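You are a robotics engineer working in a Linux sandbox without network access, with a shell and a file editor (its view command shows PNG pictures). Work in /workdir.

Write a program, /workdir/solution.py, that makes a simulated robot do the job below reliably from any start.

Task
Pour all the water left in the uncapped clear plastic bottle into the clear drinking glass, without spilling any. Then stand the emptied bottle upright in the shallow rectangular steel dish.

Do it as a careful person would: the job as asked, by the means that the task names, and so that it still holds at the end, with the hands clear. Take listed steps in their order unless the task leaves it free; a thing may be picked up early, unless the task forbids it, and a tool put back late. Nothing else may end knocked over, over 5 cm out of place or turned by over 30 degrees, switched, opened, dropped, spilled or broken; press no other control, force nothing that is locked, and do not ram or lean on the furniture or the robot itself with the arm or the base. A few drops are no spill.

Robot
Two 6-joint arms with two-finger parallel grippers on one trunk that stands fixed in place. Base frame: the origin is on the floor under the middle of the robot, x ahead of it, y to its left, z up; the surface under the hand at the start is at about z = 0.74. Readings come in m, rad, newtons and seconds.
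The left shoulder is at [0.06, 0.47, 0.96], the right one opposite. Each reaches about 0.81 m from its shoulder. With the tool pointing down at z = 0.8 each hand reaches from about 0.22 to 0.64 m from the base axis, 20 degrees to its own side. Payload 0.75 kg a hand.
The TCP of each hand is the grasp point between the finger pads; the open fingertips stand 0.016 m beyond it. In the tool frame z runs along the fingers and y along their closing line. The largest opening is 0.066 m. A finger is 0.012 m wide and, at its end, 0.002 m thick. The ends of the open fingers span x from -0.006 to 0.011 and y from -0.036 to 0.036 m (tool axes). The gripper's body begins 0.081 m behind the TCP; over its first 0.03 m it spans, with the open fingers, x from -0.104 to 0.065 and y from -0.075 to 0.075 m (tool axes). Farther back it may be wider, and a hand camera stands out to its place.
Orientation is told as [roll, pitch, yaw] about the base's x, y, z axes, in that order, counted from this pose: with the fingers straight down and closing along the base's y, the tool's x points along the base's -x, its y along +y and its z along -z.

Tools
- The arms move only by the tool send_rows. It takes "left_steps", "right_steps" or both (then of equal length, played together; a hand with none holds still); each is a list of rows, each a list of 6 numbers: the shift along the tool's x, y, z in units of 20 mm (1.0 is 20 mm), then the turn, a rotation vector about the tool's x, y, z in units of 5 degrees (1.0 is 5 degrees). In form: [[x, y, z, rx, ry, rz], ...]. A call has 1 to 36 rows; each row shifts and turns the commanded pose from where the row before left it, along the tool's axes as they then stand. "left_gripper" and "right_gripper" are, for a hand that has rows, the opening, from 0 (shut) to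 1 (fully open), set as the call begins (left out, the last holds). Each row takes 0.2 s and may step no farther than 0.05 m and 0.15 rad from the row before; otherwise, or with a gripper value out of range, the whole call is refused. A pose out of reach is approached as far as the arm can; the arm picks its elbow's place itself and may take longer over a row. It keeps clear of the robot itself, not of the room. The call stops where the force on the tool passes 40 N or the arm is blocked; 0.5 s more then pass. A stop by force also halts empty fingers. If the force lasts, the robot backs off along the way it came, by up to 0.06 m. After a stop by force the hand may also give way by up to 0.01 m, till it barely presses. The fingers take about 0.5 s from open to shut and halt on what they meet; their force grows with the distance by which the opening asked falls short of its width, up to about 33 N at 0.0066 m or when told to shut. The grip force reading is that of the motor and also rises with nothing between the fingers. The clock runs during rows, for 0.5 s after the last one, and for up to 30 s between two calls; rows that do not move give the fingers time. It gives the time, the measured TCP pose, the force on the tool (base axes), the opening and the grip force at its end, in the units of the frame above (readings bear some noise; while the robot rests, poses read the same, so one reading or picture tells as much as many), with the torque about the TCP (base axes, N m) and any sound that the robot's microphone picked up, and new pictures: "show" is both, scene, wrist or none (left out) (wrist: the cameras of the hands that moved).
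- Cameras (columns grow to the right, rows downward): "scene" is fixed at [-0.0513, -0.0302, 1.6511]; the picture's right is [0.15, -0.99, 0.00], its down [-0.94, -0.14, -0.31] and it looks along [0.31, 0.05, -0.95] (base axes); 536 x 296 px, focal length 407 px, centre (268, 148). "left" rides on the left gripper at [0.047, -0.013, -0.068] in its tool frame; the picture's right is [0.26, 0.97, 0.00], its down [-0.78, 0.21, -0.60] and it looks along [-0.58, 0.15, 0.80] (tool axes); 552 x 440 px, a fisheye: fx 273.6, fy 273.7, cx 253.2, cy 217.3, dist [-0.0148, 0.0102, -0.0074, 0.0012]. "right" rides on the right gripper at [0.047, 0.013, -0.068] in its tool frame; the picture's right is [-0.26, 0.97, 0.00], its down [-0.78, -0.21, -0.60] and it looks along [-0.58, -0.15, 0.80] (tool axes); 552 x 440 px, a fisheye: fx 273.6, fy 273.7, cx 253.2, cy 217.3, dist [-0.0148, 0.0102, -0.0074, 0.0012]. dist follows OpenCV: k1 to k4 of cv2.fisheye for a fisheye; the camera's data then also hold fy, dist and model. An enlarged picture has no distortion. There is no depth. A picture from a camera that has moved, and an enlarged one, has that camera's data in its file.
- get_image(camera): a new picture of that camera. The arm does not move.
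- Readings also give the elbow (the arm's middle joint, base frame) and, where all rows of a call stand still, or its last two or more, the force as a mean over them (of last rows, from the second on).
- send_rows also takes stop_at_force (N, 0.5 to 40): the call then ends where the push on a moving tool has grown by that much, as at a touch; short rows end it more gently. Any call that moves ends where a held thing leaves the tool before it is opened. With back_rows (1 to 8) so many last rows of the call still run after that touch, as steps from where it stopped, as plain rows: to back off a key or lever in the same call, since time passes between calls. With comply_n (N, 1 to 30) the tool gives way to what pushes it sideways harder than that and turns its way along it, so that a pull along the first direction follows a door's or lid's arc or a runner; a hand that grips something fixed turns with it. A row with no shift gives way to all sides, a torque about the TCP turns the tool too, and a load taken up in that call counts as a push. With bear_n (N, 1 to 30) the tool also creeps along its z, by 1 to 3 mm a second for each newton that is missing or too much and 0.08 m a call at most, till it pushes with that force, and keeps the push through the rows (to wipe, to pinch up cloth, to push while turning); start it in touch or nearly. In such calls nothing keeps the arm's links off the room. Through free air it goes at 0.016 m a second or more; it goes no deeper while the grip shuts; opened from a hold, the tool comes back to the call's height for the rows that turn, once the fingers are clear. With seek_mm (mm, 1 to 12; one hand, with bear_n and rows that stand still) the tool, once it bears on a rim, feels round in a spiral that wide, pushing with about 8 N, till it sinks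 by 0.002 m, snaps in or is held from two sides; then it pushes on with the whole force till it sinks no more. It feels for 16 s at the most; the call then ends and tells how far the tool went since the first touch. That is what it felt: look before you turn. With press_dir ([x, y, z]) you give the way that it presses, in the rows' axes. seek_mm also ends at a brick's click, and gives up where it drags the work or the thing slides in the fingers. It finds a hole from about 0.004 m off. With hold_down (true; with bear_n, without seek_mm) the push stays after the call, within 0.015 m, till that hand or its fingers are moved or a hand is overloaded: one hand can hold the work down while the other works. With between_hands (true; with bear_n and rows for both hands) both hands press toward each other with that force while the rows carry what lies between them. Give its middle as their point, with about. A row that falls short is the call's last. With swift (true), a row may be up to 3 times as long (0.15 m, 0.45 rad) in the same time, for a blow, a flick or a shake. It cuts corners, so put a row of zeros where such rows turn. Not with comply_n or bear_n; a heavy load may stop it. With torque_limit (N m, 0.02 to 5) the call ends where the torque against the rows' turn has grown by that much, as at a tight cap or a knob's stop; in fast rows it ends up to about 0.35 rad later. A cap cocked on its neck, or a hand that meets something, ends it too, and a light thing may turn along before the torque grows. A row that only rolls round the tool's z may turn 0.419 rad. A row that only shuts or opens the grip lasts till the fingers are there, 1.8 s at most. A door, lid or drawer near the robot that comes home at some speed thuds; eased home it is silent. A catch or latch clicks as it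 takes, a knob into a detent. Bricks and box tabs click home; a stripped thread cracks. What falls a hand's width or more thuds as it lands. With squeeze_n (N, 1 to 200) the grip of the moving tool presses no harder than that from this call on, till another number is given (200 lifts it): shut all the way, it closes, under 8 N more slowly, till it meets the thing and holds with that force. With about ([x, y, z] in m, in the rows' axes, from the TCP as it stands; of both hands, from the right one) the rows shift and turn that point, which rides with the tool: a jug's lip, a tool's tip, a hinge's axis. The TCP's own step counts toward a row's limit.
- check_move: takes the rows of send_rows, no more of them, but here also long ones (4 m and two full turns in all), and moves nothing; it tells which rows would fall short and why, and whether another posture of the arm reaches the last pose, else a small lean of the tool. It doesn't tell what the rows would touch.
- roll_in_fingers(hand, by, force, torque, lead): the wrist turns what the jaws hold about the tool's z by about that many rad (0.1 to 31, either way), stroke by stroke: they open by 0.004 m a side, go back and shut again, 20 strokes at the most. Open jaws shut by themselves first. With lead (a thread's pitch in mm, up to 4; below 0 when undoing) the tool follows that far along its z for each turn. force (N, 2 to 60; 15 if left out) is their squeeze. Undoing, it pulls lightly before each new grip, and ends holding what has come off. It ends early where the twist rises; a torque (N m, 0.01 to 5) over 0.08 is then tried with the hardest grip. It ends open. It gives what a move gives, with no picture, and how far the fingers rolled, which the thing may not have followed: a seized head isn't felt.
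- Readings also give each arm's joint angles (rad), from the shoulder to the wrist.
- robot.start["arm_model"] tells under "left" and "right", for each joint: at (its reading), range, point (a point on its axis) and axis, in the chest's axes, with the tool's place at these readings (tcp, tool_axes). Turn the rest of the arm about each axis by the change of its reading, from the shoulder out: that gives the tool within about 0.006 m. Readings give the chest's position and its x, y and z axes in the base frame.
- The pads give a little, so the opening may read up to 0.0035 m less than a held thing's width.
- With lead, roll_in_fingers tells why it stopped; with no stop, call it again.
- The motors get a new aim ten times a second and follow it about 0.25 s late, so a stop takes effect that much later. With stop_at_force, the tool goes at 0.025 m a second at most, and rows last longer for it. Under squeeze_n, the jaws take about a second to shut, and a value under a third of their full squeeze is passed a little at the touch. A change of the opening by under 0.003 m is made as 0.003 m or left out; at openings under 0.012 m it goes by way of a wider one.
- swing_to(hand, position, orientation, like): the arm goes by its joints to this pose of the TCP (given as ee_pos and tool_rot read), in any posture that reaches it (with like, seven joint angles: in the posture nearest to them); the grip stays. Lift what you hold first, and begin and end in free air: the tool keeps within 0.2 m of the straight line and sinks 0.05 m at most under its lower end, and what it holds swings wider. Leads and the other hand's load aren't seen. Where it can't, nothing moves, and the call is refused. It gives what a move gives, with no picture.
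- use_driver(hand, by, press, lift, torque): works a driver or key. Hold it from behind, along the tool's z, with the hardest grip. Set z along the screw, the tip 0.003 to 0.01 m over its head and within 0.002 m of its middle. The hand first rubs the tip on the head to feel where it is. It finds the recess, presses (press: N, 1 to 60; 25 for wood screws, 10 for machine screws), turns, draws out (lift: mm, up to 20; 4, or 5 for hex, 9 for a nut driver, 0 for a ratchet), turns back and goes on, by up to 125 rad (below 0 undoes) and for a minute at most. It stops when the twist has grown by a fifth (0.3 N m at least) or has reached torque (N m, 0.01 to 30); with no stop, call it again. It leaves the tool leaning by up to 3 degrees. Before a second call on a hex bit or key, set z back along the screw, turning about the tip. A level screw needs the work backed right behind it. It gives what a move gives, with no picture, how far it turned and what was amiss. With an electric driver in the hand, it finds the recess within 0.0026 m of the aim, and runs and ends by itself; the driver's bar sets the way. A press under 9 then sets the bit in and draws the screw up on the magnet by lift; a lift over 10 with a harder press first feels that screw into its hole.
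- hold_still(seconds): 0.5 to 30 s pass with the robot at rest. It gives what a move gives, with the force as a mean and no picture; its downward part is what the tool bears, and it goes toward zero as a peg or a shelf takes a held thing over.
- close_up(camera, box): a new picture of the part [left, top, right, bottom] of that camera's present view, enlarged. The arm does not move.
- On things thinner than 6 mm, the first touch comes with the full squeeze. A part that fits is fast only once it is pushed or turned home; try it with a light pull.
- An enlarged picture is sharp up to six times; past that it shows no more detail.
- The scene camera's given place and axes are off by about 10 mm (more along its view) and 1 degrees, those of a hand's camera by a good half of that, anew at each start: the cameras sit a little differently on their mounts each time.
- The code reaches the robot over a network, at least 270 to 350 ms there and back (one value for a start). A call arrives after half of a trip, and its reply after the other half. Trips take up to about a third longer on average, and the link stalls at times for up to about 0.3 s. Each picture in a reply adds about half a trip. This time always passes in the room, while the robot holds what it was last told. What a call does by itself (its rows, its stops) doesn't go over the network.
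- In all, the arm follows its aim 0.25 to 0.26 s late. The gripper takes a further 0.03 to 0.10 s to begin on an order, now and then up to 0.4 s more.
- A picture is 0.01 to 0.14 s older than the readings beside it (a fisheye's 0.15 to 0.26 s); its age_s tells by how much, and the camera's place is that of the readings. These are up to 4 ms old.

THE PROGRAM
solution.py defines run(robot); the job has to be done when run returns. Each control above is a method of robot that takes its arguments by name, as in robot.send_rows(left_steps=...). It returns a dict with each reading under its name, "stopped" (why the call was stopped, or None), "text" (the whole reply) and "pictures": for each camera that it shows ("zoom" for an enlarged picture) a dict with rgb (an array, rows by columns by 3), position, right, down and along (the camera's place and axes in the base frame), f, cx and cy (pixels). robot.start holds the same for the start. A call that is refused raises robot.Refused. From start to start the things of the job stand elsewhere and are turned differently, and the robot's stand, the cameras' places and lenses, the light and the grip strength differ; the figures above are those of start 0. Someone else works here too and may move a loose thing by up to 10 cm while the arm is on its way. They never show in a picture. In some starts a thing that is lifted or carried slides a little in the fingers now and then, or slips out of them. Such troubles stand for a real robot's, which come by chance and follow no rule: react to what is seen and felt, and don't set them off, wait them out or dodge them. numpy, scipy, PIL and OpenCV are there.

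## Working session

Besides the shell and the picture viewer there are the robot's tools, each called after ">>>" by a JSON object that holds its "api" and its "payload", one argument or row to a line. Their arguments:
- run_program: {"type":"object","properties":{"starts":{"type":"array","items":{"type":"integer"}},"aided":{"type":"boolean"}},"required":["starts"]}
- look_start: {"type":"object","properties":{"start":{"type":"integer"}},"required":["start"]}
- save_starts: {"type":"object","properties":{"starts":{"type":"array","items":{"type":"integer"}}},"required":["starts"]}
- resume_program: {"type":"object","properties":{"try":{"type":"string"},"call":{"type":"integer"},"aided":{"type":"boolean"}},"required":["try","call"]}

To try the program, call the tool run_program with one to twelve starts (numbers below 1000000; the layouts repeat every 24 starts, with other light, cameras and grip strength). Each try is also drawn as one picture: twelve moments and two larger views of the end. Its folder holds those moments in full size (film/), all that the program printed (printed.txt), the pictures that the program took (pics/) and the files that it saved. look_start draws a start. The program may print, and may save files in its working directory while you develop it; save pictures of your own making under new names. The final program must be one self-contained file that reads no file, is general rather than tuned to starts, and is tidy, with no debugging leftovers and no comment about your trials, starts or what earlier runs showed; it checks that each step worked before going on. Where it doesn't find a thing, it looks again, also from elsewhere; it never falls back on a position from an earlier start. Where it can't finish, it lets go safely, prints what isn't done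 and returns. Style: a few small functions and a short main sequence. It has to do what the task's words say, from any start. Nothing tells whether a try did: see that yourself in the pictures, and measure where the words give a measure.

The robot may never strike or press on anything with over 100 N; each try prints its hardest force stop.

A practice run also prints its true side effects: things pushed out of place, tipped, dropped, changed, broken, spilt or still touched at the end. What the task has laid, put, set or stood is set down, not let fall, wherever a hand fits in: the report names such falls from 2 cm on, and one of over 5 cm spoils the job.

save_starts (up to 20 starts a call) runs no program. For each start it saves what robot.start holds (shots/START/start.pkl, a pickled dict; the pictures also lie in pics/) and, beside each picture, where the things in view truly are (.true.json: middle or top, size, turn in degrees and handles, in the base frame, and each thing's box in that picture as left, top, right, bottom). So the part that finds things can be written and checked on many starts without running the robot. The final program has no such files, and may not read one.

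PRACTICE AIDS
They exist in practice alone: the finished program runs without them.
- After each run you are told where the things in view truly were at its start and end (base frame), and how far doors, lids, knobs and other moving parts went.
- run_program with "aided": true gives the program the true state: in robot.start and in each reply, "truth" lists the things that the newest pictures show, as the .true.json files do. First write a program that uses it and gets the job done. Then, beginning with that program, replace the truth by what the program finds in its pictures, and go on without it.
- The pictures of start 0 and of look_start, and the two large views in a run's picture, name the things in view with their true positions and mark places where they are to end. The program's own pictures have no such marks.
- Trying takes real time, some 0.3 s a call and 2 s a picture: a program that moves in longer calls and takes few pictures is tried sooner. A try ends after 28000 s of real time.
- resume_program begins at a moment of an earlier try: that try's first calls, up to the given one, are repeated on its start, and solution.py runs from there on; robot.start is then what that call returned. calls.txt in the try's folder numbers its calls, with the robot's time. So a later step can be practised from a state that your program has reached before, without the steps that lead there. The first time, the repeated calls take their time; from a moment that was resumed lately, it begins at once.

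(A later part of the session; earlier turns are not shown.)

View /workdir/dev/w.png

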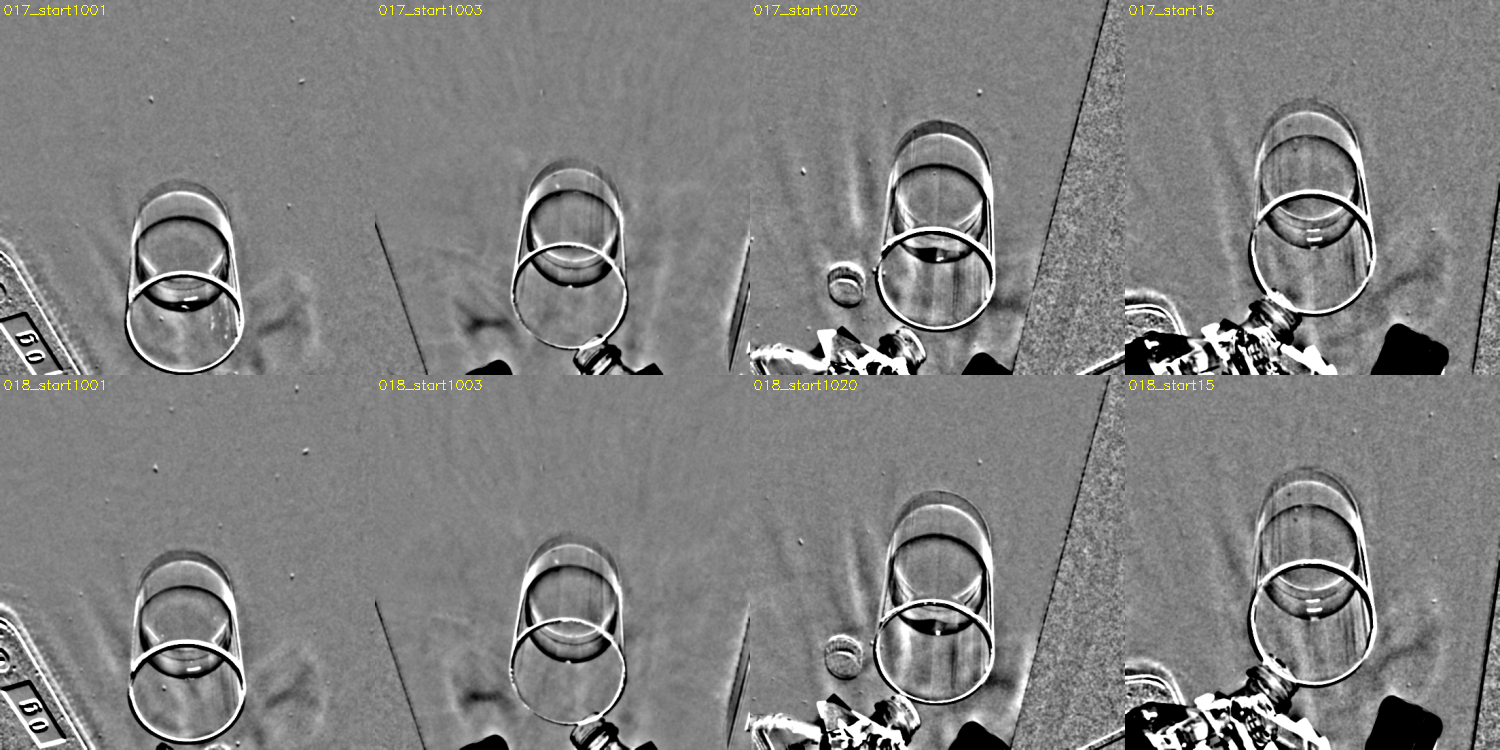

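```bash
cd /workdir/dev/v1; ls -la; cat build.sh; cat a_base.py b_arm.py
```

```text
total 1624
drwxr-xr-x 2 agent agent    4096 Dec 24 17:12 .
drwxr-xr-x 5 agent agent    4096 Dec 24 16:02 ..
-rw-r--r-- 1 agent agent    3311 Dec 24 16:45 a_base.py
-rw-r--r-- 1 agent agent    8239 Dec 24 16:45 b_arm.py
-rwxr-xr-x 1 agent agent     318 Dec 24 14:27 build.sh
-rw-r--r-- 1 agent agent    9457 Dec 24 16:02 c_vision.py
-rw-r--r-- 1 agent agent   13361 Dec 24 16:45 d_steps.py
-rw-r--r-- 1 agent agent    2521 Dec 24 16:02 ev.py
-rw-r--r-- 1 agent agent    2431 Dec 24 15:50 ev2.py
-rw-r--r-- 1 agent agent   34368 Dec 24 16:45 final.py
-rw-r--r-- 1 agent agent     855 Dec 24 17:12 mouth.py
-rw-r--r-- 1 agent agent    1122 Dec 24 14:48 plan2.py
-rw-r--r-- 1 agent agent     538 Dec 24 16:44 plan3.py
-rw-r--r-- 1 agent agent    1888 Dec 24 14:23 plan_test.py
-rw-r--r-- 1 agent agent 1407562 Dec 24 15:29 prof.pkl
-rw-r--r-- 1 agent agent    2355 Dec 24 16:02 rep.py
-rw-r--r-- 1 agent agent     899 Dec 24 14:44 show.py
-rw-r--r-- 1 agent agent     779 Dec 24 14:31 t1.py
-rw-r--r-- 1 agent agent    1369 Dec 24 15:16 t10.py
-rw-r--r-- 1 agent agent    1738 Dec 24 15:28 t11.py
-rw-r--r-- 1 agent agent    1352 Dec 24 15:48 t12.py
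-rw-r--r-- 1 agent agent    1148 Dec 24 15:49 t13.py
-rw-r--r-- 1 agent agent     799 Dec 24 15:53 t14.py
-rw-r--r-- 1 agent agent     604 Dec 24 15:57 t15.py
-rw-r--r-- 1 agent agent     929 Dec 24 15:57 t16.py
-rw-r--r-- 1 agent agent   23664 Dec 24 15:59 t17.pkl
-rw-r--r-- 1 agent agent    1536 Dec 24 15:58 t17.py
-rw-r--r-- 1 agent agent     752 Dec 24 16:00 t18.py
-rw-r--r-- 1 agent agent    1006 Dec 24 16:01 t19.py
-rw-r--r-- 1 agent agent     643 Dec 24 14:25 t2.py
-rw-r--r-- 1 agent agent     795 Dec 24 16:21 t20.py
-rw-r--r-- 1 agent agent     325 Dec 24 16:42 t21.py
-rw-r--r-- 1 agent agent    1192 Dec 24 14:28 t3.py
-rw-r--r-- 1 agent agent    1321 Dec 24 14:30 t4.py
-rw-r--r-- 1 agent agent     638 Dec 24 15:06 t5.py
-rw-r--r-- 1 agent agent     650 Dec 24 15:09 t6.py
-rw-r--r-- 1 agent agent     731 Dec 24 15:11 t7.py
-rw-r--r-- 1 agent agent    1373 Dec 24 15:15 t8.py
-rw-r--r-- 1 agent agent     727 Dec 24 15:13 t9.py
-rw-r--r-- 1 agent agent    1364 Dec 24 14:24 vis.py
-rw-r--r-- 1 agent agent     862 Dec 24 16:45 wet.py
-rw-r--r-- 1 agent agent    4434 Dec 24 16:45 z_harness.py
#!/bin/bash
cd /workdir/dev/v1
cat a_base.py b_arm.py c_vision.py d_steps.py > /workdir/dev/v1/final.py
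if [ "$1" = final ]; then cp final.py /workdir/solution.py; else (cat final.py z_harness.py; echo "USE_TRUTH = $1") > /workdir/solution.py; fi
python -m py_compile /workdir/solution.py; rm -rf /workdir/__pycache__
"""Pour the bottle's water into the glass, then stand the bottle in the dish.

One hand holds the bottle from the side, just under its neck, and pours by
rolling the wrist. The other hand is the eye: its camera measures the bottle
against the glass or the dish, which cancels the errors of the arms' readings.
"""
from collections import namedtuple
from contextlib import suppress
from itertools import product

import cv2
import numpy as np
from scipy.spatial.transform import Rotation

UP = np.array([0.0, 0.0, 1.0])
FINGERS_DOWN = np.diag([-1.0, 1.0, -1.0])
TABLE = 0.74
STAND_EDGE = 0.19       # the robot's own stand ends before this x
STAND_TOP = 0.83
HOUSING = np.array([-0.1, 0.0, -0.1])       # the gripper's most outlying part, in tool axes
GRIP = 0.18             # height of the grip above the bottle's foot
NECK = 0.033            # from the grip to the mouth
CARRY = 1.09            # grip height at which the foot clears the glass
DIP = np.radians(25)    # dip of the fingers at which their camera sees the whole bottle
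EMPTY_TILT = 129        # degrees of tilt by which the bottle has drained
POUR_STAGES = (68, 4), (78, 1.5), (87, 1), (118, 1), (134, 1.5)     # tilt, and degrees a row
LEVEL_POSTURE = [0.9, 0.3, 2.1, 0.0, -0.8, 0.0]
LOOK_POSTURE = [0.9, 0.2, 1.3, 0.0, 1.2, 0.0]
PARK_POSTURE = np.array([0.1, -0.2, 1.7, 0.0, 0.5, 0.0])

Pose = namedtuple("Pose", "p R")


class Failed(Exception):
    """A step could not be done."""


# ---------------------------------------------------------------- geometry

def unit(vector):
    return vector / np.linalg.norm(vector, axis=-1, keepdims=True)


def turn(vector):
    """Rotation matrix of a rotation vector."""
    return cv2.Rodrigues(np.asarray(vector, float))[0]


def turn_of(matrix):
    return Rotation.from_matrix(matrix).as_rotvec()


def turn_between(a, b):
    """The least rotation that takes the unit vector a to b."""
    return turn(np.cross(a, b) / np.sinc(np.arccos(np.clip(a @ b, -1, 1)) / np.pi))


def tilt_of(axis):
    """Degrees between the axis and the vertical."""
    return np.degrees(np.arccos(np.clip(axis[2], -1, 1)))


def at_height(point, z):
    return np.array([point[0], point[1], z])


def apart(a, b):
    """Distance between two places, seen from above."""
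    return np.linalg.norm((a - b)[:2])


def level(heading):
    """Tool axes with level fingers and the camera underneath."""
    ahead = np.array([np.cos(heading), np.sin(heading), 0.0])
    return np.column_stack([-UP, np.cross(UP, ahead), ahead])


def levelled(R):
    """The level tool axes with the same heading as R."""
    return level(np.arctan2(R[1, 2], R[0, 2]))


def camera_axes(picture):
    return np.column_stack([picture[key] for key in ("right", "down", "along")])


def project(picture, points):
    """Pixels of base-frame points, as complex numbers column + i * row."""
    local = (points - picture["position"]) @ camera_axes(picture)
    across = local[..., 0] + 1j * local[..., 1]
    if "dist" in picture:
        angle = np.arctan2(abs(across), local[..., 2])
        bend = np.polyval([*picture["dist"][::-1], 1.0], angle ** 2)
        across *= angle * bend / (abs(across) + 1e-9)
    else:
        across /= np.maximum(local[..., 2], 1e-3)
    return picture["f"] * across + complex(picture["cx"], picture["cy"])


# ---------------------------------------------------------------- the arms

class Arm:
    """One arm, moved along joint paths with its friction lag made up for."""

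    def __init__(self, robot, side):
        self.robot, self.side = robot, side
        self.inward = -1 if side == "left" else 1
        model, chest = robot.start["arm_model"][side], robot.start["chest position"]
        moving = np.ptp(model["range"], axis=1) > 0
        self.zero, self.limits, self.axes, self.points = (
            np.array(model[key])[moving] for key in ("at", "range", "axis", "point"))
        self.points += chest
        self.tool = Pose(np.add(model["tcp"], chest),
                         turn(turn_of(np.transpose(model["tool_axes"]))))
        self.moving = moving
        self.lag = np.zeros((2, 6))
        self.rising = np.zeros(6, int)
        self.read(robot.start)
        self.sent = Pose(self.p, self.R)
        self.picked_at = None
        picture = robot.start["pictures"][side]
        self.mount = Pose(self.R.T @ (picture["position"] - self.p),
                          turn(turn_of(self.R.T @ camera_axes(picture))))

    def read(self, reply):
        self.p = np.array(reply[self.side + "_ee_pos"])
        angles = reply[self.side + "_tool_rot"]
        self.R = Rotation.from_euler("xyz", angles).as_matrix() @ FINGERS_DOWN
        self.q = np.array(reply[self.side + "_joint angles"])[self.moving]
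        self.width = reply[self.side + "_width"]

    def forward(self, q):
        """The tool's pose at the joint angles q, and each joint's point and axis."""
        R, shift, joints = np.eye(3), np.zeros(3), []
        for angle, point, axis in zip(q - self.zero, self.points, self.axes):
            joints.append((R @ point + shift, R @ axis))
            step = turn(unit(axis) * angle)
            shift, R = shift + R @ (point - step @ point), R @ step
        return Pose(R @ self.tool.p + shift, R @ self.tool.R), np.array(joints)

    def solve(self, pose, q):
        """Joint angles near q that reach the pose, or None."""
        for _ in range(40):
            now, joints = self.forward(q)
            miss = np.r_[pose.p - now.p, 0.2 * turn_of(pose.R @ now.R.T)]
            if np.linalg.norm(miss) < 1e-4:
                return np.array(q)
            points, axes = joints[:, 0], joints[:, 1]
            J = np.hstack([np.cross(axes, now.p - points), 0.2 * axes])
            step = J @ np.linalg.solve(J.T @ J + 1e-5 * np.eye(6), miss)
            q = np.clip(q + step * min(1, 0.4 / abs(step).max()), *self.limits.T)
        return None

    def joints_for(self, pose, q):
        q = self.solve(pose, q)
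        if q is None:
            raise Failed(f"the {self.side} arm can't reach a place that it needs")
        return q

    def ease(self, poses, q):
        """How far (rad) the poses keep from joint limits, singularities and the stand."""
        least = 0.4
        for pose in poses:
            q = self.solve(pose, q)
            if q is None:
                return -1.0
            wrist = self.forward(q)[1][4, 0]
            x, _, z = pose.p + pose.R @ HOUSING
            least = min(least, *(q - self.limits[:, 0]), *(self.limits[:, 1] - q), abs(q[4]),
                        5 * (np.linalg.norm((wrist - self.points[0])[:2]) - 0.17),
                        5 * max(x - STAND_EDGE + 0.04, z - STAND_TOP - 0.01))
        return least

    def swing(self, q):
        """Go to the joint angles q through free air; by way of parking if the wrist bends over."""
        if q[4] * self.q[4] < 0 and q is not PARK_POSTURE:
            self.park()
        like = np.zeros(len(self.moving))
        like[self.moving] = q
        rising = (q > self.q).astype(int)
        pose = self.forward(q + self.lag[rising, range(6)])[0]
        angles = Rotation.from_matrix(pose.R @ FINGERS_DOWN).as_euler("xyz")
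        self.read(self.robot.swing_to(hand=self.side, position=pose.p.tolist(),
                                      orientation=angles.tolist(), like=like.tolist()))
        self.sent, self.rising = pose, rising
        self.learn_lag()

    def park(self):
        if abs(self.q - PARK_POSTURE).max() > 0.1:
            self.swing(PARK_POSTURE)

    def learn_lag(self):
        sent, reached = self.solve(self.sent, self.q), self.solve(Pose(self.p, self.R), self.q)
        if sent is not None and reached is not None and abs(self.q[4]) > 0.2:
            self.lag[self.rising, range(6)] = np.clip(sent - reached, -0.06, 0.06)

    def send(self, poses, **options):
        """Command the poses, one a row. False if the robot stopped on the way."""
        rows = []
        for pose in poses:
            row = np.r_[self.sent.R.T @ (pose.p - self.sent.p) / 0.02,
                        turn_of(self.sent.R.T @ pose.R) / np.radians(5)]
            parts = int(max(np.linalg.norm(row[:3]) / 2.4, np.linalg.norm(row[3:]) / 1.6)) + 1
            for k in range(parts):
                back = turn(-row[3:] * np.radians(5) * k / parts)
                rows.append((np.r_[back @ row[:3], row[3:]] / parts).tolist())
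            self.sent = pose
        for first in range(0, len(rows), 36):
            reply = self.robot.send_rows(**{self.side + "_steps": rows[first:first + 36]}, **options)
            self.read(reply)
            if reply["stopped"]:
                self.sent = Pose(self.p, self.R)
                if "left the tool" not in reply["stopped"]:
                    raise Failed(f"the {self.side} arm was stopped: {reply['stopped']}")
                return False
        return True

    def lead(self, poses):
        """The poses to command: each joint is led by its lag in the way that it turns."""
        last = q = self.joints_for(Pose(self.p, self.R), self.q)
        for pose in poses + poses[-1:]:
            q = self.joints_for(pose, q)
            moved = abs(q - last) > 0.004
            self.rising = np.where(moved, q > last, self.rising)
            last = np.where(moved, q, last)
            yield self.forward(q + self.lag[self.rising, range(6)])[0]

    def follow(self, poses):
        """Pass through the poses in free air, and make sure of the last one."""
        for path in (poses, poses[-1:]):
            if not self.send(list(self.lead(path))):
                return
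            self.learn_lag()
            miss = np.linalg.norm(self.p - poses[-1].p)
            if miss < 0.006:
                return
        if miss > 0.025:
            raise Failed(f"the {self.side} arm did not get where it was sent")

    def move(self, p, R, step=0.02):
        """Go straight to a pose, by at most step (m) a row."""
        twist = turn_of(R @ self.R.T)
        count = int(max(np.linalg.norm(p - self.p), 0.25 * np.linalg.norm(twist)) / step) + 1
        self.follow([Pose(self.p + (p - self.p) * k, turn(twist * k) @ self.R)
                     for k in np.linspace(0, 1, count + 1)[1:]])

    def fingers(self, opening):
        self.send(list(self.lead([Pose(self.p, self.R)] * 3)), **{self.side + "_gripper": opening})

    def aim(self, point, bearing, elevation, distance):
        """The tool pose that shows the point in the part of the picture the fingers leave free."""
        sight = turn(UP * bearing) @ [np.cos(elevation), 0.0, -np.sin(elevation)]
        right = unit(np.cross(UP, sight))
        view = np.column_stack([right, np.cross(sight, right), sight])
        R = view @ turn([-np.radians(27), 0, 0]) @ self.mount.R.T
        return Pose(point - distance * sight - R @ self.mount.p, R)

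    def zoom(self, points):
        """An enlarged picture of what lies round the points."""
        lens, axes = self.robot.start["pictures"][self.side], self.R @ self.mount.R
        pixels = project({**lens, "position": self.p + self.R @ self.mount.p,
                          **dict(zip(("right", "down", "along"), axes.T))}, points)
        corners = np.column_stack([pixels.real, pixels.imag])
        size = np.array(lens["rgb"].shape[1::-1])
        low = np.clip(corners.min(axis=0) - 12, 0, size - 41)
        high = np.clip(corners.max(axis=0) + 12, low + 40, size - 1)
        box = [int(value) for value in (*low, *high)]
        return self.robot.close_up(camera=self.side, box=box)["pictures"]["zoom"]
```

```bash
cd /workdir/dev/v1; cat d_steps.py
```

```text
# ---------------------------------------------------------------- looking

def standing(thing, place):
    return Pose(at_height(place, TABLE + thing.height), np.eye(3))


def watch(eye, point, skip=0):
    """Take the eye to where it sees the point from aside and above; skip asks for another view."""
    views = []
    for elevation, bearing in product((44, 38, 32, 26), (90, 70, 110, 50)):
        view = eye.aim(point, eye.inward * np.radians(bearing), np.radians(elevation),
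                       0.44 + 0.004 * (44 - elevation))
        if view.p[0] > STAND_EDGE + 0.05 and eye.ease([view], LOOK_POSTURE) > 0.1:
            views.append(view)
    for view in views[skip:] + views[:skip]:
        try:
            eye.swing(eye.joints_for(view, LOOK_POSTURE))
            return True
        except eye.robot.Refused:
            continue
    return False


def find(eye, thing, places, height, skip=0):
    """Look for a thing round the place where it was, from several sides if need be."""
    for other, shift in product(range(3), (0.0, -0.08, 0.08)):
        middle = at_height(places[thing.name], height) + [0, eye.inward * shift, 0]
        pose = watch(eye, middle, skip + other) and spot(eye, thing, standing(thing, middle), 0.13)
        if pose:
            places[thing.name] = pose.p
            return pose
    raise Failed(f"the {thing.name} was not found again")


def survey(arms):
    """Scan the table with both hands' cameras. Returns the things' places by name."""
    places = {}
    for (skip, x), eye in product(enumerate((0.36, 0.46, 0.28)), arms):
        for arm in arms:
            arm.park()
        for y in (0.3, 0.14, -0.02):
            middle = np.array([x, -eye.inward * y, 0.82])
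            missing = [thing for thing in THINGS if thing.name not in places]
            for thing in missing if missing and watch(eye, middle, skip) else []:
                pose = spot(eye, thing, standing(thing, middle), 0.14)
                if pose:
                    places[thing.name] = pose.p
        if len(places) == len(THINGS):
            eye.park()
            return places
    raise Failed(f"of the bottle, the glass and the dish, only {sorted(places)} could be found")


def measure(hand, eye, target):
    """See the held bottle against the pose of a standing thing.

    Returns that thing's place in terms of the hand's readings and the
    bottle's true axis, or None if the bottle is not seen.
    """
    bottle = spot(eye, BOTTLE, Pose(hand.p, hand.R @ turn([0, -np.pi / 2, 0])), 0.07)
    if bottle is None:
        return None
    to_level = turn_between(target.R[:, 2], UP)
    return hand.p - to_level @ (bottle.p - target.p), to_level @ bottle.R[:, 2]


# ---------------------------------------------------------------- planning

def behind(place, R, distance, dip=0.0):
    """The pose that far behind the place, with the fingers dipped (rad) from the level axes R."""
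    return Pose(place - distance * R[:, 2], R @ turn([0, dip, 0]))


def pour_pose(hand, rim, R, tilt, droop=0.0):
    """The hand's pose from which the bottle, tilted so far (degrees), pours into the glass.

    The mouth stays short of the rim's middle, as the stream arcs forward, and
    as low as the bottle's foot, the lower finger and the gripper's housing allow.
    """
    cos, sin, out = np.cos(np.radians(tilt)), np.sin(np.radians(tilt)), -hand.inward * R[:, 1]
    height = np.interp(cos, (-0.34, 0, 1), (0.04, 0.064, 0.33))
    grip = rim + (0.022 + 0.012 * cos) * out + height * UP - NECK * (cos * UP - sin * out)
    R = turn(np.cross(out, UP) * np.radians(tilt + droop)) @ R
    x, _, z = grip + R @ HOUSING
    clear = grip[2] + max(0, min(STAND_TOP + 0.025 - z, 3 * (STAND_EDGE + 0.025 - x)))
    return Pose(at_height(grip, min(clear, CARRY)), R)


def key_poses(hand, thing, place, R):
    """Poses that the hand must reach to do its work at the thing with the level axes R."""
    high, low = at_height(place, CARRY), at_height(place, TABLE + GRIP)
    if thing is BOTTLE:
        return [behind(high, R, 0.13), behind(low, R, 0.13, DIP), behind(low, R, 0.07, DIP),
                Pose(low, R), Pose(high, R)]
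    if thing is GLASS:
        return [pour_pose(hand, standing(GLASS, place).p, R, tilt) for tilt in (0, 50, 90, 120, 145)]
    return [Pose(high, R), Pose(low, R), behind(low, R, 0.06), behind(high, R, 0.06)]


def plan(hand, thing, places):
    """The level tool axes that suit the work at the thing best, and the arm's ease with them."""
    place = places[thing.name]
    x, y = (place - hand.points[0])[:2]
    options = [level(np.arctan2(y, x) + hand.inward * angle) for angle in np.radians(range(0, 91, 10))]
    eases = [hand.ease(key_poses(hand, thing, place, R), LEVEL_POSTURE) for R in options]
    best = np.argmax(eases - 0.003 * np.arange(len(options)))
    return options[best], eases[best]


def roles(arms, places):
    """The arms as (hand, eye): the hand is the one that reaches more of the job with ease."""
    def merit(arm):
        pick, tip, put = (plan(arm, thing, places)[1] for thing in THINGS)
        return min(pick, tip, 0.1), min(pick, tip, put)
    return sorted(arms, key=merit, reverse=True)


# ---------------------------------------------------------------- handling

def holding(hand):
    return 0.012 < hand.width < 0.06


def firm(hand):
    """Whether the fingers still sit on the bottle's taper and not up on its neck."""
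    return 0.028 < hand.width < 0.046


def close_in(hand, place, R):
    """Bring the open fingers round the bottle, guided by the hand's own camera."""
    bottle = standing(BOTTLE, place)
    for distance, reach in ((0.13, 0.07), (0.07, 0.02)):
        hand.move(*behind(bottle.p, R, distance, DIP))
        bottle = spot(hand, BOTTLE, bottle, reach)
        if bottle is None:
            return False
    R = turn_between(UP, bottle.R[:, 2]) @ R
    hand.move(*behind(bottle.p, R, 0.05))
    hand.move(*behind(bottle.p, R, -0.004), 0.01)
    return True


def clasp(hand):
    """Shut the fingers at the height where the taper has the right width."""
    place, R = hand.p, hand.R
    hand.fingers(0)
    for _ in range(2):
        if not holding(hand) or 0.034 < hand.width < 0.042:
            break
        place = place + UP * np.clip((hand.width - 0.038) / 0.62, -0.016, 0.016)
        hand.fingers(1)
        hand.move(place, R, 0.005)
        hand.fingers(0)
    return firm(hand)


def touch_down(hand):
    """Lower the bottle in small steps until the hand no longer follows."""
    start = Pose(hand.p, hand.R)
    for z in np.arange(hand.p[2] - 0.006, TABLE + GRIP - 0.06, -0.006):
        before = hand.p[2]
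        if holding(hand):
            hand.send(list(hand.lead([Pose(at_height(start.p, z), start.R)])))
        if hand.p[2] > max(z + 0.007, before - 0.003):
            return


def let_go(hand):
    """Open, draw back and rise."""
    place, R = hand.p, hand.R
    hand.fingers(1)
    hand.move(place - 0.06 * R[:, 2] + 0.04 * UP, R, 0.01)
    hand.move(at_height(hand.p, CARRY), levelled(R))


def pick_up(hand, eye, places):
    """Take the bottle and lift it; grip anew if it slides on the way up."""
    for _ in range(16):
        bottle = find(eye, BOTTLE, places, 0.85)
        R = plan(hand, BOTTLE, places)[0]
        hand.swing(hand.joints_for(behind(at_height(bottle.p, CARRY), R, 0.13), LEVEL_POSTURE))
        hand.fingers(1)
        if not still_there(eye, BOTTLE, bottle):
            continue
        if close_in(hand, bottle.p, R) and clasp(hand):
            hand.picked_at = Pose(hand.p, hand.R)
            for z in (hand.p[2] + 0.04, CARRY):
                if firm(hand):
                    hand.move(at_height(hand.p, z), hand.picked_at.R, 0.012)
            if firm(hand):
                return
            put_back(hand)
        else:
            let_go(hand)
    raise Failed("the bottle could not be held")


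def put_back(hand):
    """Stand the bottle, if it is still held, where it was taken from."""
    place, R = hand.picked_at
    if apart(hand.p, place) > 0.02:
        hand.move(at_height(place, CARRY), R)
    if holding(hand) and hand.p[2] > place[2] + 0.05:
        hand.move(place + 0.045 * UP, R, 0.015)
    touch_down(hand)
    let_go(hand)


def bring_over(hand, eye, thing, places, attempt):
    """Carry the bottle to above the thing. Returns its pose, or None if it has been moved."""
    place = places[thing.name]
    eye.park()
    hand.move(at_height(place, CARRY), plan(hand, thing, places)[0])
    pose = find(eye, thing, places, 0.9 if thing is GLASS else 0.85, attempt % 2)
    return pose if apart(pose.p, place) < 0.06 else None


# ---------------------------------------------------------------- the job

def tip(hand, rim, R, droop, goal, rate):
    """Bring the bottle over the glass to the tilt goal (degrees), by rate degrees a row."""
    tilt = tilt_of(-hand.R[:, 0]) - droop
    hand.move(*pour_pose(hand, rim, R, tilt, droop), 0.01)
    angles = np.linspace(tilt, goal, int(abs(goal - tilt) / rate) + 2)
    hand.follow([pour_pose(hand, rim, R, angle, droop) for angle in angles])


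def tip_out(hand, eye, glass):
    """Tilt the bottle stage by stage, aiming anew at each, and right it. True if it is emptied."""
    R, rim, sight = levelled(hand.R), standing(GLASS, hand.p).p, unit(glass.p - eye.p)
    stage, droop, ranges = 0, 0.0, []
    try:
        for _ in range(len(POUR_STAGES) + 5):
            tip(hand, rim, R, droop, *POUR_STAGES[stage])
            if not (holding(hand) and still_there(eye, GLASS, glass)):
                return False
            aimed_at, roll, seen = rim, tilt_of(-hand.R[:, 0]), measure(hand, eye, glass)
            if seen:
                ranges.append(seen[0] @ sight)      # what one picture tells least well
                rim = seen[0] + (np.mean(ranges) - ranges[-1]) * sight
                droop = np.clip(roll - tilt_of(seen[1]), -10, 15)
            elif stage == 0:
                return False
            if roll - droop > EMPTY_TILT:
                hand.robot.hold_still(seconds=2)
                return True
            if roll - droop > 92 or np.linalg.norm(rim - aimed_at) < 0.01:
                stage = min(stage + 1, len(POUR_STAGES) - 1)
        return False
    finally:
        tip(hand, rim, R, droop, 0, 4)


def pour(hand, eye, places):
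    for attempt in range(8):
        if not holding(hand):
            pick_up(hand, eye, places)
        glass = bring_over(hand, eye, GLASS, places, attempt)
        if holding(hand) and not firm(hand) and attempt < 3:
            eye.park()
            put_back(hand)
        elif glass and holding(hand) and tip_out(hand, eye, glass):
            return
    raise Failed("the bottle could not be kept over the glass")


def stands_in(eye, dish):
    """Whether the eye sees the bottle upright on the floor of the dish."""
    bottle = spot(eye, BOTTLE, standing(BOTTLE, dish.p), 0.04)
    if not (bottle and still_there(eye, DISH, dish)):
        return False
    foot = dish.R.T @ (bottle.p - GRIP * bottle.R[:, 2] - dish.p)
    return tilt_of(dish.R.T @ bottle.R[:, 2]) < 6 and (abs(foot) < [0.03, 0.016, 0.012]).all()


def lower_into(hand, eye, dish):
    """Steer the bottle upright over the middle of the dish and set it on the floor."""
    floor, R = standing(DISH, hand.p).p, hand.R
    for gap in (0.07, 0.035, 0.035, 0.035, 0.035):
        hand.move(floor + (GRIP + gap) * UP, R, 0.012)
        seen = holding(hand) and still_there(eye, DISH, dish) and measure(hand, eye, dish)
        if not seen:
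            return False
        floor, axis = seen
        R = turn_between(axis, UP) @ hand.R
        if gap < 0.05 and apart(hand.p - GRIP * axis, floor) < 0.004 and tilt_of(axis) < 3:
            break
    hand.move(floor + (GRIP + 0.01) * UP, R, 0.006)
    touch_down(hand)
    return stands_in(eye, dish)


def stand_in_dish(hand, eye, places):
    for attempt in range(6):
        if plan(hand, DISH, places)[1] < min(0.12, plan(eye, DISH, places)[1]):
            if holding(hand):
                eye.park()
                put_back(hand)
            hand, eye = eye, hand
        if not holding(hand):
            pick_up(hand, eye, places)
        dish = bring_over(hand, eye, DISH, places, attempt)
        if dish and holding(hand) and lower_into(hand, eye, dish):
            let_go(hand)
            places["bottle"] = dish.p
            if stands_in(eye, dish):
                return
        hand.move(at_height(hand.p, CARRY), hand.R)
    raise Failed("the bottle could not be stood in the dish")


def give_up(arms):
    """Stand the bottle back on the table if a hand still holds it."""
    for hand, eye in (arms, arms[::-1]):
        if holding(hand):
            with suppress(Failed, hand.robot.Refused):
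                eye.park()
            with suppress(Failed, hand.robot.Refused):
                put_back(hand)


def run(robot):
    arms = [Arm(robot, "left"), Arm(robot, "right")]
    not_done = ["pouring the water into the glass", "standing the bottle in the dish"]
    try:
        places = survey(arms)
        hand, eye = roles(arms, places)
        pour(hand, eye, places)
        not_done.pop(0)
        stand_in_dish(hand, eye, places)
    except (Failed, robot.Refused) as trouble:
        give_up(arms)
        print(f"Not done: {' and '.join(not_done)}, because {trouble}.")
```

```bash
cd /workdir/dev/v1; cat c_vision.py; cat z_harness.py
```

```text
# ---------------------------------------------------------------- seeing

GREY, YELLOW, GREEN = range(3)
Thing = namedtuple("Thing", "name height round outline blur least_match turns")


def curve(colour, points, weight):
    """Rows of (start, end, colour, weight), one for each piece of an edge."""
    count = len(points) - 1
    return np.c_[points[:-1], points[1:], np.full((count, 2), [colour, weight / count])]


def circle(colour, radius, z, weight, span=np.pi):
    angles = np.linspace(-span, span, int(20 * span))
    points = np.c_[radius * np.cos(angles), radius * np.sin(angles), np.full(len(angles), z)]
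    return curve(colour, points, weight)


def rectangle(length, width, z, weight):
    corners = np.array([[1, 1], [-1, 1], [-1, -1], [1, -1], [1, 1]]) * [length / 2, width / 2]
    return np.vstack([curve(GREY, np.linspace([*a, z], [*b, z], 22), weight / 4)
                      for a, b in zip(corners, corners[1:])])


def flanks(low, high, weight):
    """The two sides of a round body, seen from its x axis, between two (radius, z)."""
    return np.vstack([curve(GREY, np.linspace([0.002, side * low[0], low[1]],
                                              [0.002, side * high[0], high[1]], 16), weight / 2)
                      for side in (-1, 1)])


# Origins: the grip on the bottle's axis, the middle of the glass's rim, the dish's floor.
BOTTLE = Thing("bottle", GRIP, round=True, blur=0.0005, least_match=0.38,
               turns=[[lean, 0, 0] for lean in (-0.16, -0.08, 0, 0.08, 0.16)],
               outline=np.vstack([circle(YELLOW, 0.0148, 0.2 - GRIP, 0.28),
                                  circle(GREY, 0.032, 0.1113 - GRIP, 0.28),
                                  circle(GREEN, 0.032, 0.1115 - GRIP, 0.12, span=1.4),
                                  circle(GREEN, 0.032, 0.063 - GRIP, 0.14, span=1.4),
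                                  flanks((0.0318, 0.064 - GRIP), (0.0318, 0.112 - GRIP), 0.18)]))
GLASS = Thing("glass", 0.092, round=True, blur=0.001, least_match=0.52, turns=[[0, 0, 0]],
              outline=np.vstack([circle(GREY, 0.039, -0.0015, 0.85),
                                 flanks((0.037, -0.05), (0.0395, -0.005), 0.15)]))
DISH = Thing("dish", 0.002, round=False, blur=0.0013, least_match=0.5,
             turns=[[0, 0, yaw] for yaw in np.radians(range(0, 180, 10))],
             outline=np.vstack([rectangle(0.117, 0.0875, 0.0165, 0.85),
                                rectangle(0.12, 0.09, -0.003, 0.15)]))
THINGS = BOTTLE, GLASS, DISH


def edge_map(layer, faint):
    """How surely each pixel lies on an edge, with twice the edge's direction as phase."""
    down, right = np.gradient(layer)
    along = down - 1j * right
    return along ** 2 / (abs(along) ** 2 + faint ** 2)


def edge_maps(picture):
    """Maps of the sharp edges in grey, of yellow, and of the edges of green."""
    image = cv2.GaussianBlur(picture["rgb"].astype(np.float32), (0, 0), 0.7) + 12
    red, green, blue = np.moveaxis(np.log(image), 2, 0)
    tint = np.minimum(red, green) - blue - abs(red - green)
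    leaf = green - np.maximum(red, blue)
    return np.array([edge_map(green - cv2.GaussianBlur(green, (0, 0), 2), 0.015),
                     np.clip((tint - np.median(tint) - 0.15) / 0.3, 0, 1),
                     edge_map(np.maximum(leaf - np.median(leaf), 0.05), 0.03)], np.complex64)


def soften(picture, maps, place, blur):
    """The maps blurred by as many pixels as the length blur (m) takes up at the place."""
    pixels = max(blur * picture["f"] / np.linalg.norm(place - picture["position"]), 0.7)
    pairs = maps.view(np.float32).reshape(*maps.shape, 2)
    soft = np.array([cv2.GaussianBlur(pair, (0, 0), pixels) for pair in pairs])
    return soft.view(np.complex64)[..., 0]


def match(picture, maps, outline, places, turns):
    """The share of the outline that lies on like edges, for each of the poses."""
    starts, ends = (project(picture, places[:, None] + outline[:, k:k + 3] @ turns.swapaxes(1, 2))
                    for k in (0, 3))
    colours, weights = outline[:, 6].astype(int), outline[:, 7]
    middle = (starts + ends) / 2
    rows, columns = np.rint(middle.imag).astype(int), np.rint(middle.real).astype(int)
    inside = (rows >= 0) & (rows < maps.shape[1]) & (columns >= 0) & (columns < maps.shape[2])
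    edges = maps[colours, rows * inside, columns * inside] * inside
    way = np.exp(-2j * np.angle(ends - starts) * (colours != YELLOW))
    return (edges * way).real @ weights / weights.sum()


def facing(picture, places, axis):
    """Axes for things at these places: z along the axis and x toward the camera."""
    side = unit(np.cross(axis, picture["position"] - places))
    return np.stack([np.cross(side, axis), side, np.broadcast_to(axis, side.shape)], axis=-1)


def fit(picture, maps, thing, guess, shift, lean):
    """The thing's best pose within about shift (m) and lean (rad) of the guess, and its match.

    Clouds of trial poses, begun at several ranges, contract on ever sharper maps.
    """
    random = np.random.default_rng(0)
    R = facing(picture, guess.p, guess.R[:, 2]) if thing.round else guess.R
    pivot = thing.outline[:, :3].mean(axis=0)
    centre = guess.p + R @ pivot
    sight = centre - picture["position"]
    spread = np.diag([shift] * 3 + [lean, lean, 0 if thing.round else lean]) ** 2
    spread[:3, :3] += np.outer(sight, sight) * 0.02 ** 2
    cost = 0.003 / np.repeat([0.06 * np.linalg.norm(sight), lean], 3) ** 2
    clouds = [(np.r_[sight * nearer, 0, 0, 0], spread) for nearer in np.linspace(-0.08, 0.08, 5)]
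    for blur in np.geomspace(shift / 2 + thing.blur, thing.blur, 4):
        soft, shares = soften(picture, maps, centre, blur), []
        for k, (mean, spread) in enumerate(clouds):
            for _ in range(5):
                tries = random.multivariate_normal(mean, spread, 150, check_valid="ignore")
                turns = R @ Rotation.from_rotvec(tries[:, 3:]).as_matrix()
                places = centre + tries[:, :3] - turns @ pivot
                matches = match(picture, soft, thing.outline, places, turns) - tries ** 2 @ cost
                best = tries[np.argsort(-matches)[:20]]
                spread = 0.3 * spread + 0.7 * (best - mean).T @ (best - mean) / len(best)
                mean = best.mean(axis=0)
            clouds[k] = mean, spread
            shares.append(matches.max())
    mean = clouds[np.argmax(shares)][0]
    R = R @ turn(mean[3:])
    return Pose(centre + mean[:3] - R @ pivot, R), max(shares)


def search(picture, maps, thing, guess, reach):
    """The likeliest poses of the thing within reach (m) of the guess, from a coarse grid."""
    sight = guess.p - picture["position"]
    distance, view = np.linalg.norm(sight), facing(picture, guess.p + UP, unit(sight))
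    span = 1.5 * reach + 0.03
    steps = [np.arange(-span, span, distance * share) for share in (0.011, 0.011, 0.07)]
    offsets = np.stack(np.meshgrid(*steps), axis=-1).reshape(-1, 3) @ view.T
    places = guess.p + offsets[(abs(offsets) < [reach, reach, 0.04]).all(axis=1)]
    rays, axes = unit(places - picture["position"]), facing(picture, places, guess.R[:, 2])
    soft = soften(picture, maps, guess.p, 0.006 * distance)
    turns = [turn(vector) for vector in thing.turns]
    parts = np.array_split(np.arange(len(places)), len(places) // 1000 + 1)
    matches = np.hstack([[match(picture, soft, thing.outline[::3], places[part], axes[part] @ R)
                          for R in turns] for part in parts])
    for _ in range(4):
        j, k = np.unravel_index(np.argmax(matches), matches.shape)
        yield Pose(places[k], axes[k] @ turns[j])
        matches[:, np.linalg.norm(rays - rays[k], axis=1) < 0.035] = -1


def surround(thing, pose, margin):
    """Points that enclose the thing with a margin (m), of at most 0.04 m up and down."""
    points = pose.p + thing.outline[:, :3] @ pose.R.T
    steps = np.diag([margin, margin, min(margin, 0.04)])
    return np.vstack([points + step for step in (*steps, *-steps)])


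def shows(picture, thing, pose):
    """Whether the picture bears out each colour of the thing's outline at this pose."""
    maps, colours = soften(picture, edge_maps(picture), pose.p, thing.blur), thing.outline[:, 6]
    return all(match(picture, maps, thing.outline[colours == colour], pose.p[None], pose.R[None])[0]
               > thing.least_match / 2 for colour in set(colours))


def spot(eye, thing, guess, reach):
    """The thing's pose within reach (m) of the guess, from where the eye is now, or None."""
    picture = eye.zoom(surround(thing, guess, reach))
    maps = edge_maps(picture)
    fits = [fit(picture, maps, thing, pose, 0.004, 0.06)
            for pose in search(picture, maps, thing, guess, reach)]
    for pose, share in sorted(fits, key=lambda found: -found[1])[:2]:
        if share > 0.6 * thing.least_match:
            close = eye.zoom(surround(thing, pose, 0.01))
            pose, share = fit(close, edge_maps(close), thing, pose, 0.002, 0.04)
            near = (abs(pose.p - guess.p) < [reach + 0.03, reach + 0.03, 0.07]).all()
            aligned = tilt_of(guess.R.T @ pose.R[:, 2]) < 25
            if near and aligned and share > thing.least_match and shows(close, thing, pose):
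                return pose
    return None


def still_there(eye, thing, pose):
    """Whether the thing is where the eye, unmoved since, has seen it."""
    return shows(eye.zoom(surround(thing, pose, 0.01)), thing, pose)


# ================================================================ development harness
import pickle, inspect, traceback, builtins, time
np.set_printoptions(precision=3, suppress=True, linewidth=200)
LOG, CALLS, TRUE, WET = [], [], {}, True
NAMES = {'bottle': 'water bottle', 'glass': 'tumbler', 'dish': 'steel parts dish', "bottle's neck": 'water bottle'}
_out = open('out.txt', 'w')
def note(*a): _out.write(' '.join(str(x) for x in a) + '\n'); _out.flush()
def where():
    names = [f.function for f in inspect.stack(0)[1:][::-1]]
    names = names[len(names) - names[::-1].index('run'):]
    return '/'.join(n for n in names if n not in ('call', 'send', 'follow', 'spot', 'move', 'still_there', '<lambda>', 'entry'))
class Spy:
    def __init__(s, robot): s.r = robot; s.start = robot.start; s.Refused = robot.Refused; s.pics = []; s.keep(robot.start)
    def keep(s, r):
        for t in r.get('truth') or []:
            if 'centre' in t: TRUE[t['name']] = t
    def __getattr__(s, name):
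        def call(**kw):
            r = getattr(s.r, name)(**kw); s.keep(r)
            if name in ('get_image', 'close_up'):
                s.pics.append(list(r['pictures'].values())[0])
            else:
                side = kw.get('hand') or ('left' if 'left_steps' in kw else 'right'); b = TRUE.get('water bottle', {})
                extra = [l for l in r['text'].split('\n') if not l.startswith(('left_', 'right_', 'time', 'chest', 'left joints', 'right joints', 'truth'))]
                note(f"{r['time_s']:6.1f} {side[0]} {where():38s}", np.array(r[side + '_ee_pos']), 'w', r[side + '_width'], r['stopped'] or '', b.get('centre', ''), b.get('tilt', ''), b.get('foot_top_z', [''])[0], extra or '')
            return r
        return call
_spot, _run, _follow = spot, run, Arm.follow
def follow(self, poses):
    ok = _follow(self, poses); e = (self.p - poses[-1].p) * 1000
    CALLS.append(dict(side=self.side, err=e, lag=self.lag.copy(), q=self.q, where=where()))
    if abs(e).max() > 4: note('         err', e.round(), 'lag', self.lag[:, 1])
    return ok
Arm.follow = follow
def true_pose(thing, guess):
    t = TRUE.get(NAMES[thing.name])
    if not t: return None
    c = np.array(t['centre'])
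    if thing is DISH: return Pose(at_height(c, TABLE + 0.002), turn(UP * np.radians(t['yaw'])))
    if thing is GLASS: return Pose(at_height(c, 0.832), np.eye(3))
    axis = guess.R[:, 2]
    if t['tilt'] > 30:
        flat = unit(axis * [1, 1, 0]); a = np.radians(t['tilt']); axis = flat * np.sin(a) + UP * np.cos(a)
    return Pose(c + 0.074 * axis, turn_between(UP, axis))
_fit, FITS = fit, []
def fit(*a):
    r = _fit(*a); FITS.append((tuple(r[0]), r[1])); return r
def entry(eye, thing, guess, reach, got, **more):
    true = true_pose(thing, Pose(*got) if got else guess)
    LOG.append(dict(where=where(), side=eye.side, thing=thing.name, guess=tuple(guess), reach=reach, got=got and tuple(got), true=true and tuple(true), fits=list(FITS),
                    pics=eye.robot.pics, truth={k: TRUE.get(k) for k in set(NAMES.values())}, arms={a.side: (a.p, a.R, a.width) for a in ARMS}, **more))
    return true
def spot(eye, thing, guess, reach, *a):
    eye.robot.pics = []; t0 = time.process_time(); FITS.clear()
    got = _spot(eye, thing, guess, reach, *a); true = entry(eye, thing, guess, reach, got)
    note(f'   spot {len(LOG) - 1} {where()} {eye.side} {thing.name}', got and got.p, got and got.R[:, 2], 'off', got and true and got.p - true.p, np.array([f[1] for f in FITS]).round(2), f'{time.process_time() - t0:.1f}s')
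    return got
_still = still_there
def still_there(eye, thing, pose):
    eye.robot.pics = []; FITS.clear()
    if thing is GLASS and WET: eye.zoom(surround(thing, Pose(pose.p - 0.09 * UP, pose.R), 0.06)[::2])
    got = _still(eye, thing, pose); entry(eye, thing, pose, 0, pose, still=got)
    pic = eye.robot.pics[-1]; share = match(pic, soften(pic, edge_maps(pic), pose.p, 0.001), thing.outline, pose.p[None], pose.R[None])[0]
    note(f'   still {len(LOG) - 1} {where()} {thing.name} {share:.2f}', '' if got else 'NOT THERE')
    return got
ARMS = []
_init = Arm.__init__
def init(self, *a): _init(self, *a); ARMS.append(self)
Arm.__init__ = init
def run(robot):
    try: _run(Spy(robot))
    except Exception: note(traceback.format_exc()); builtins.print(traceback.format_exc()[-150:])
    finally: pickle.dump(LOG, open('log.pkl', 'wb')); pickle.dump(CALLS, open('calls.pkl', 'wb'))
```

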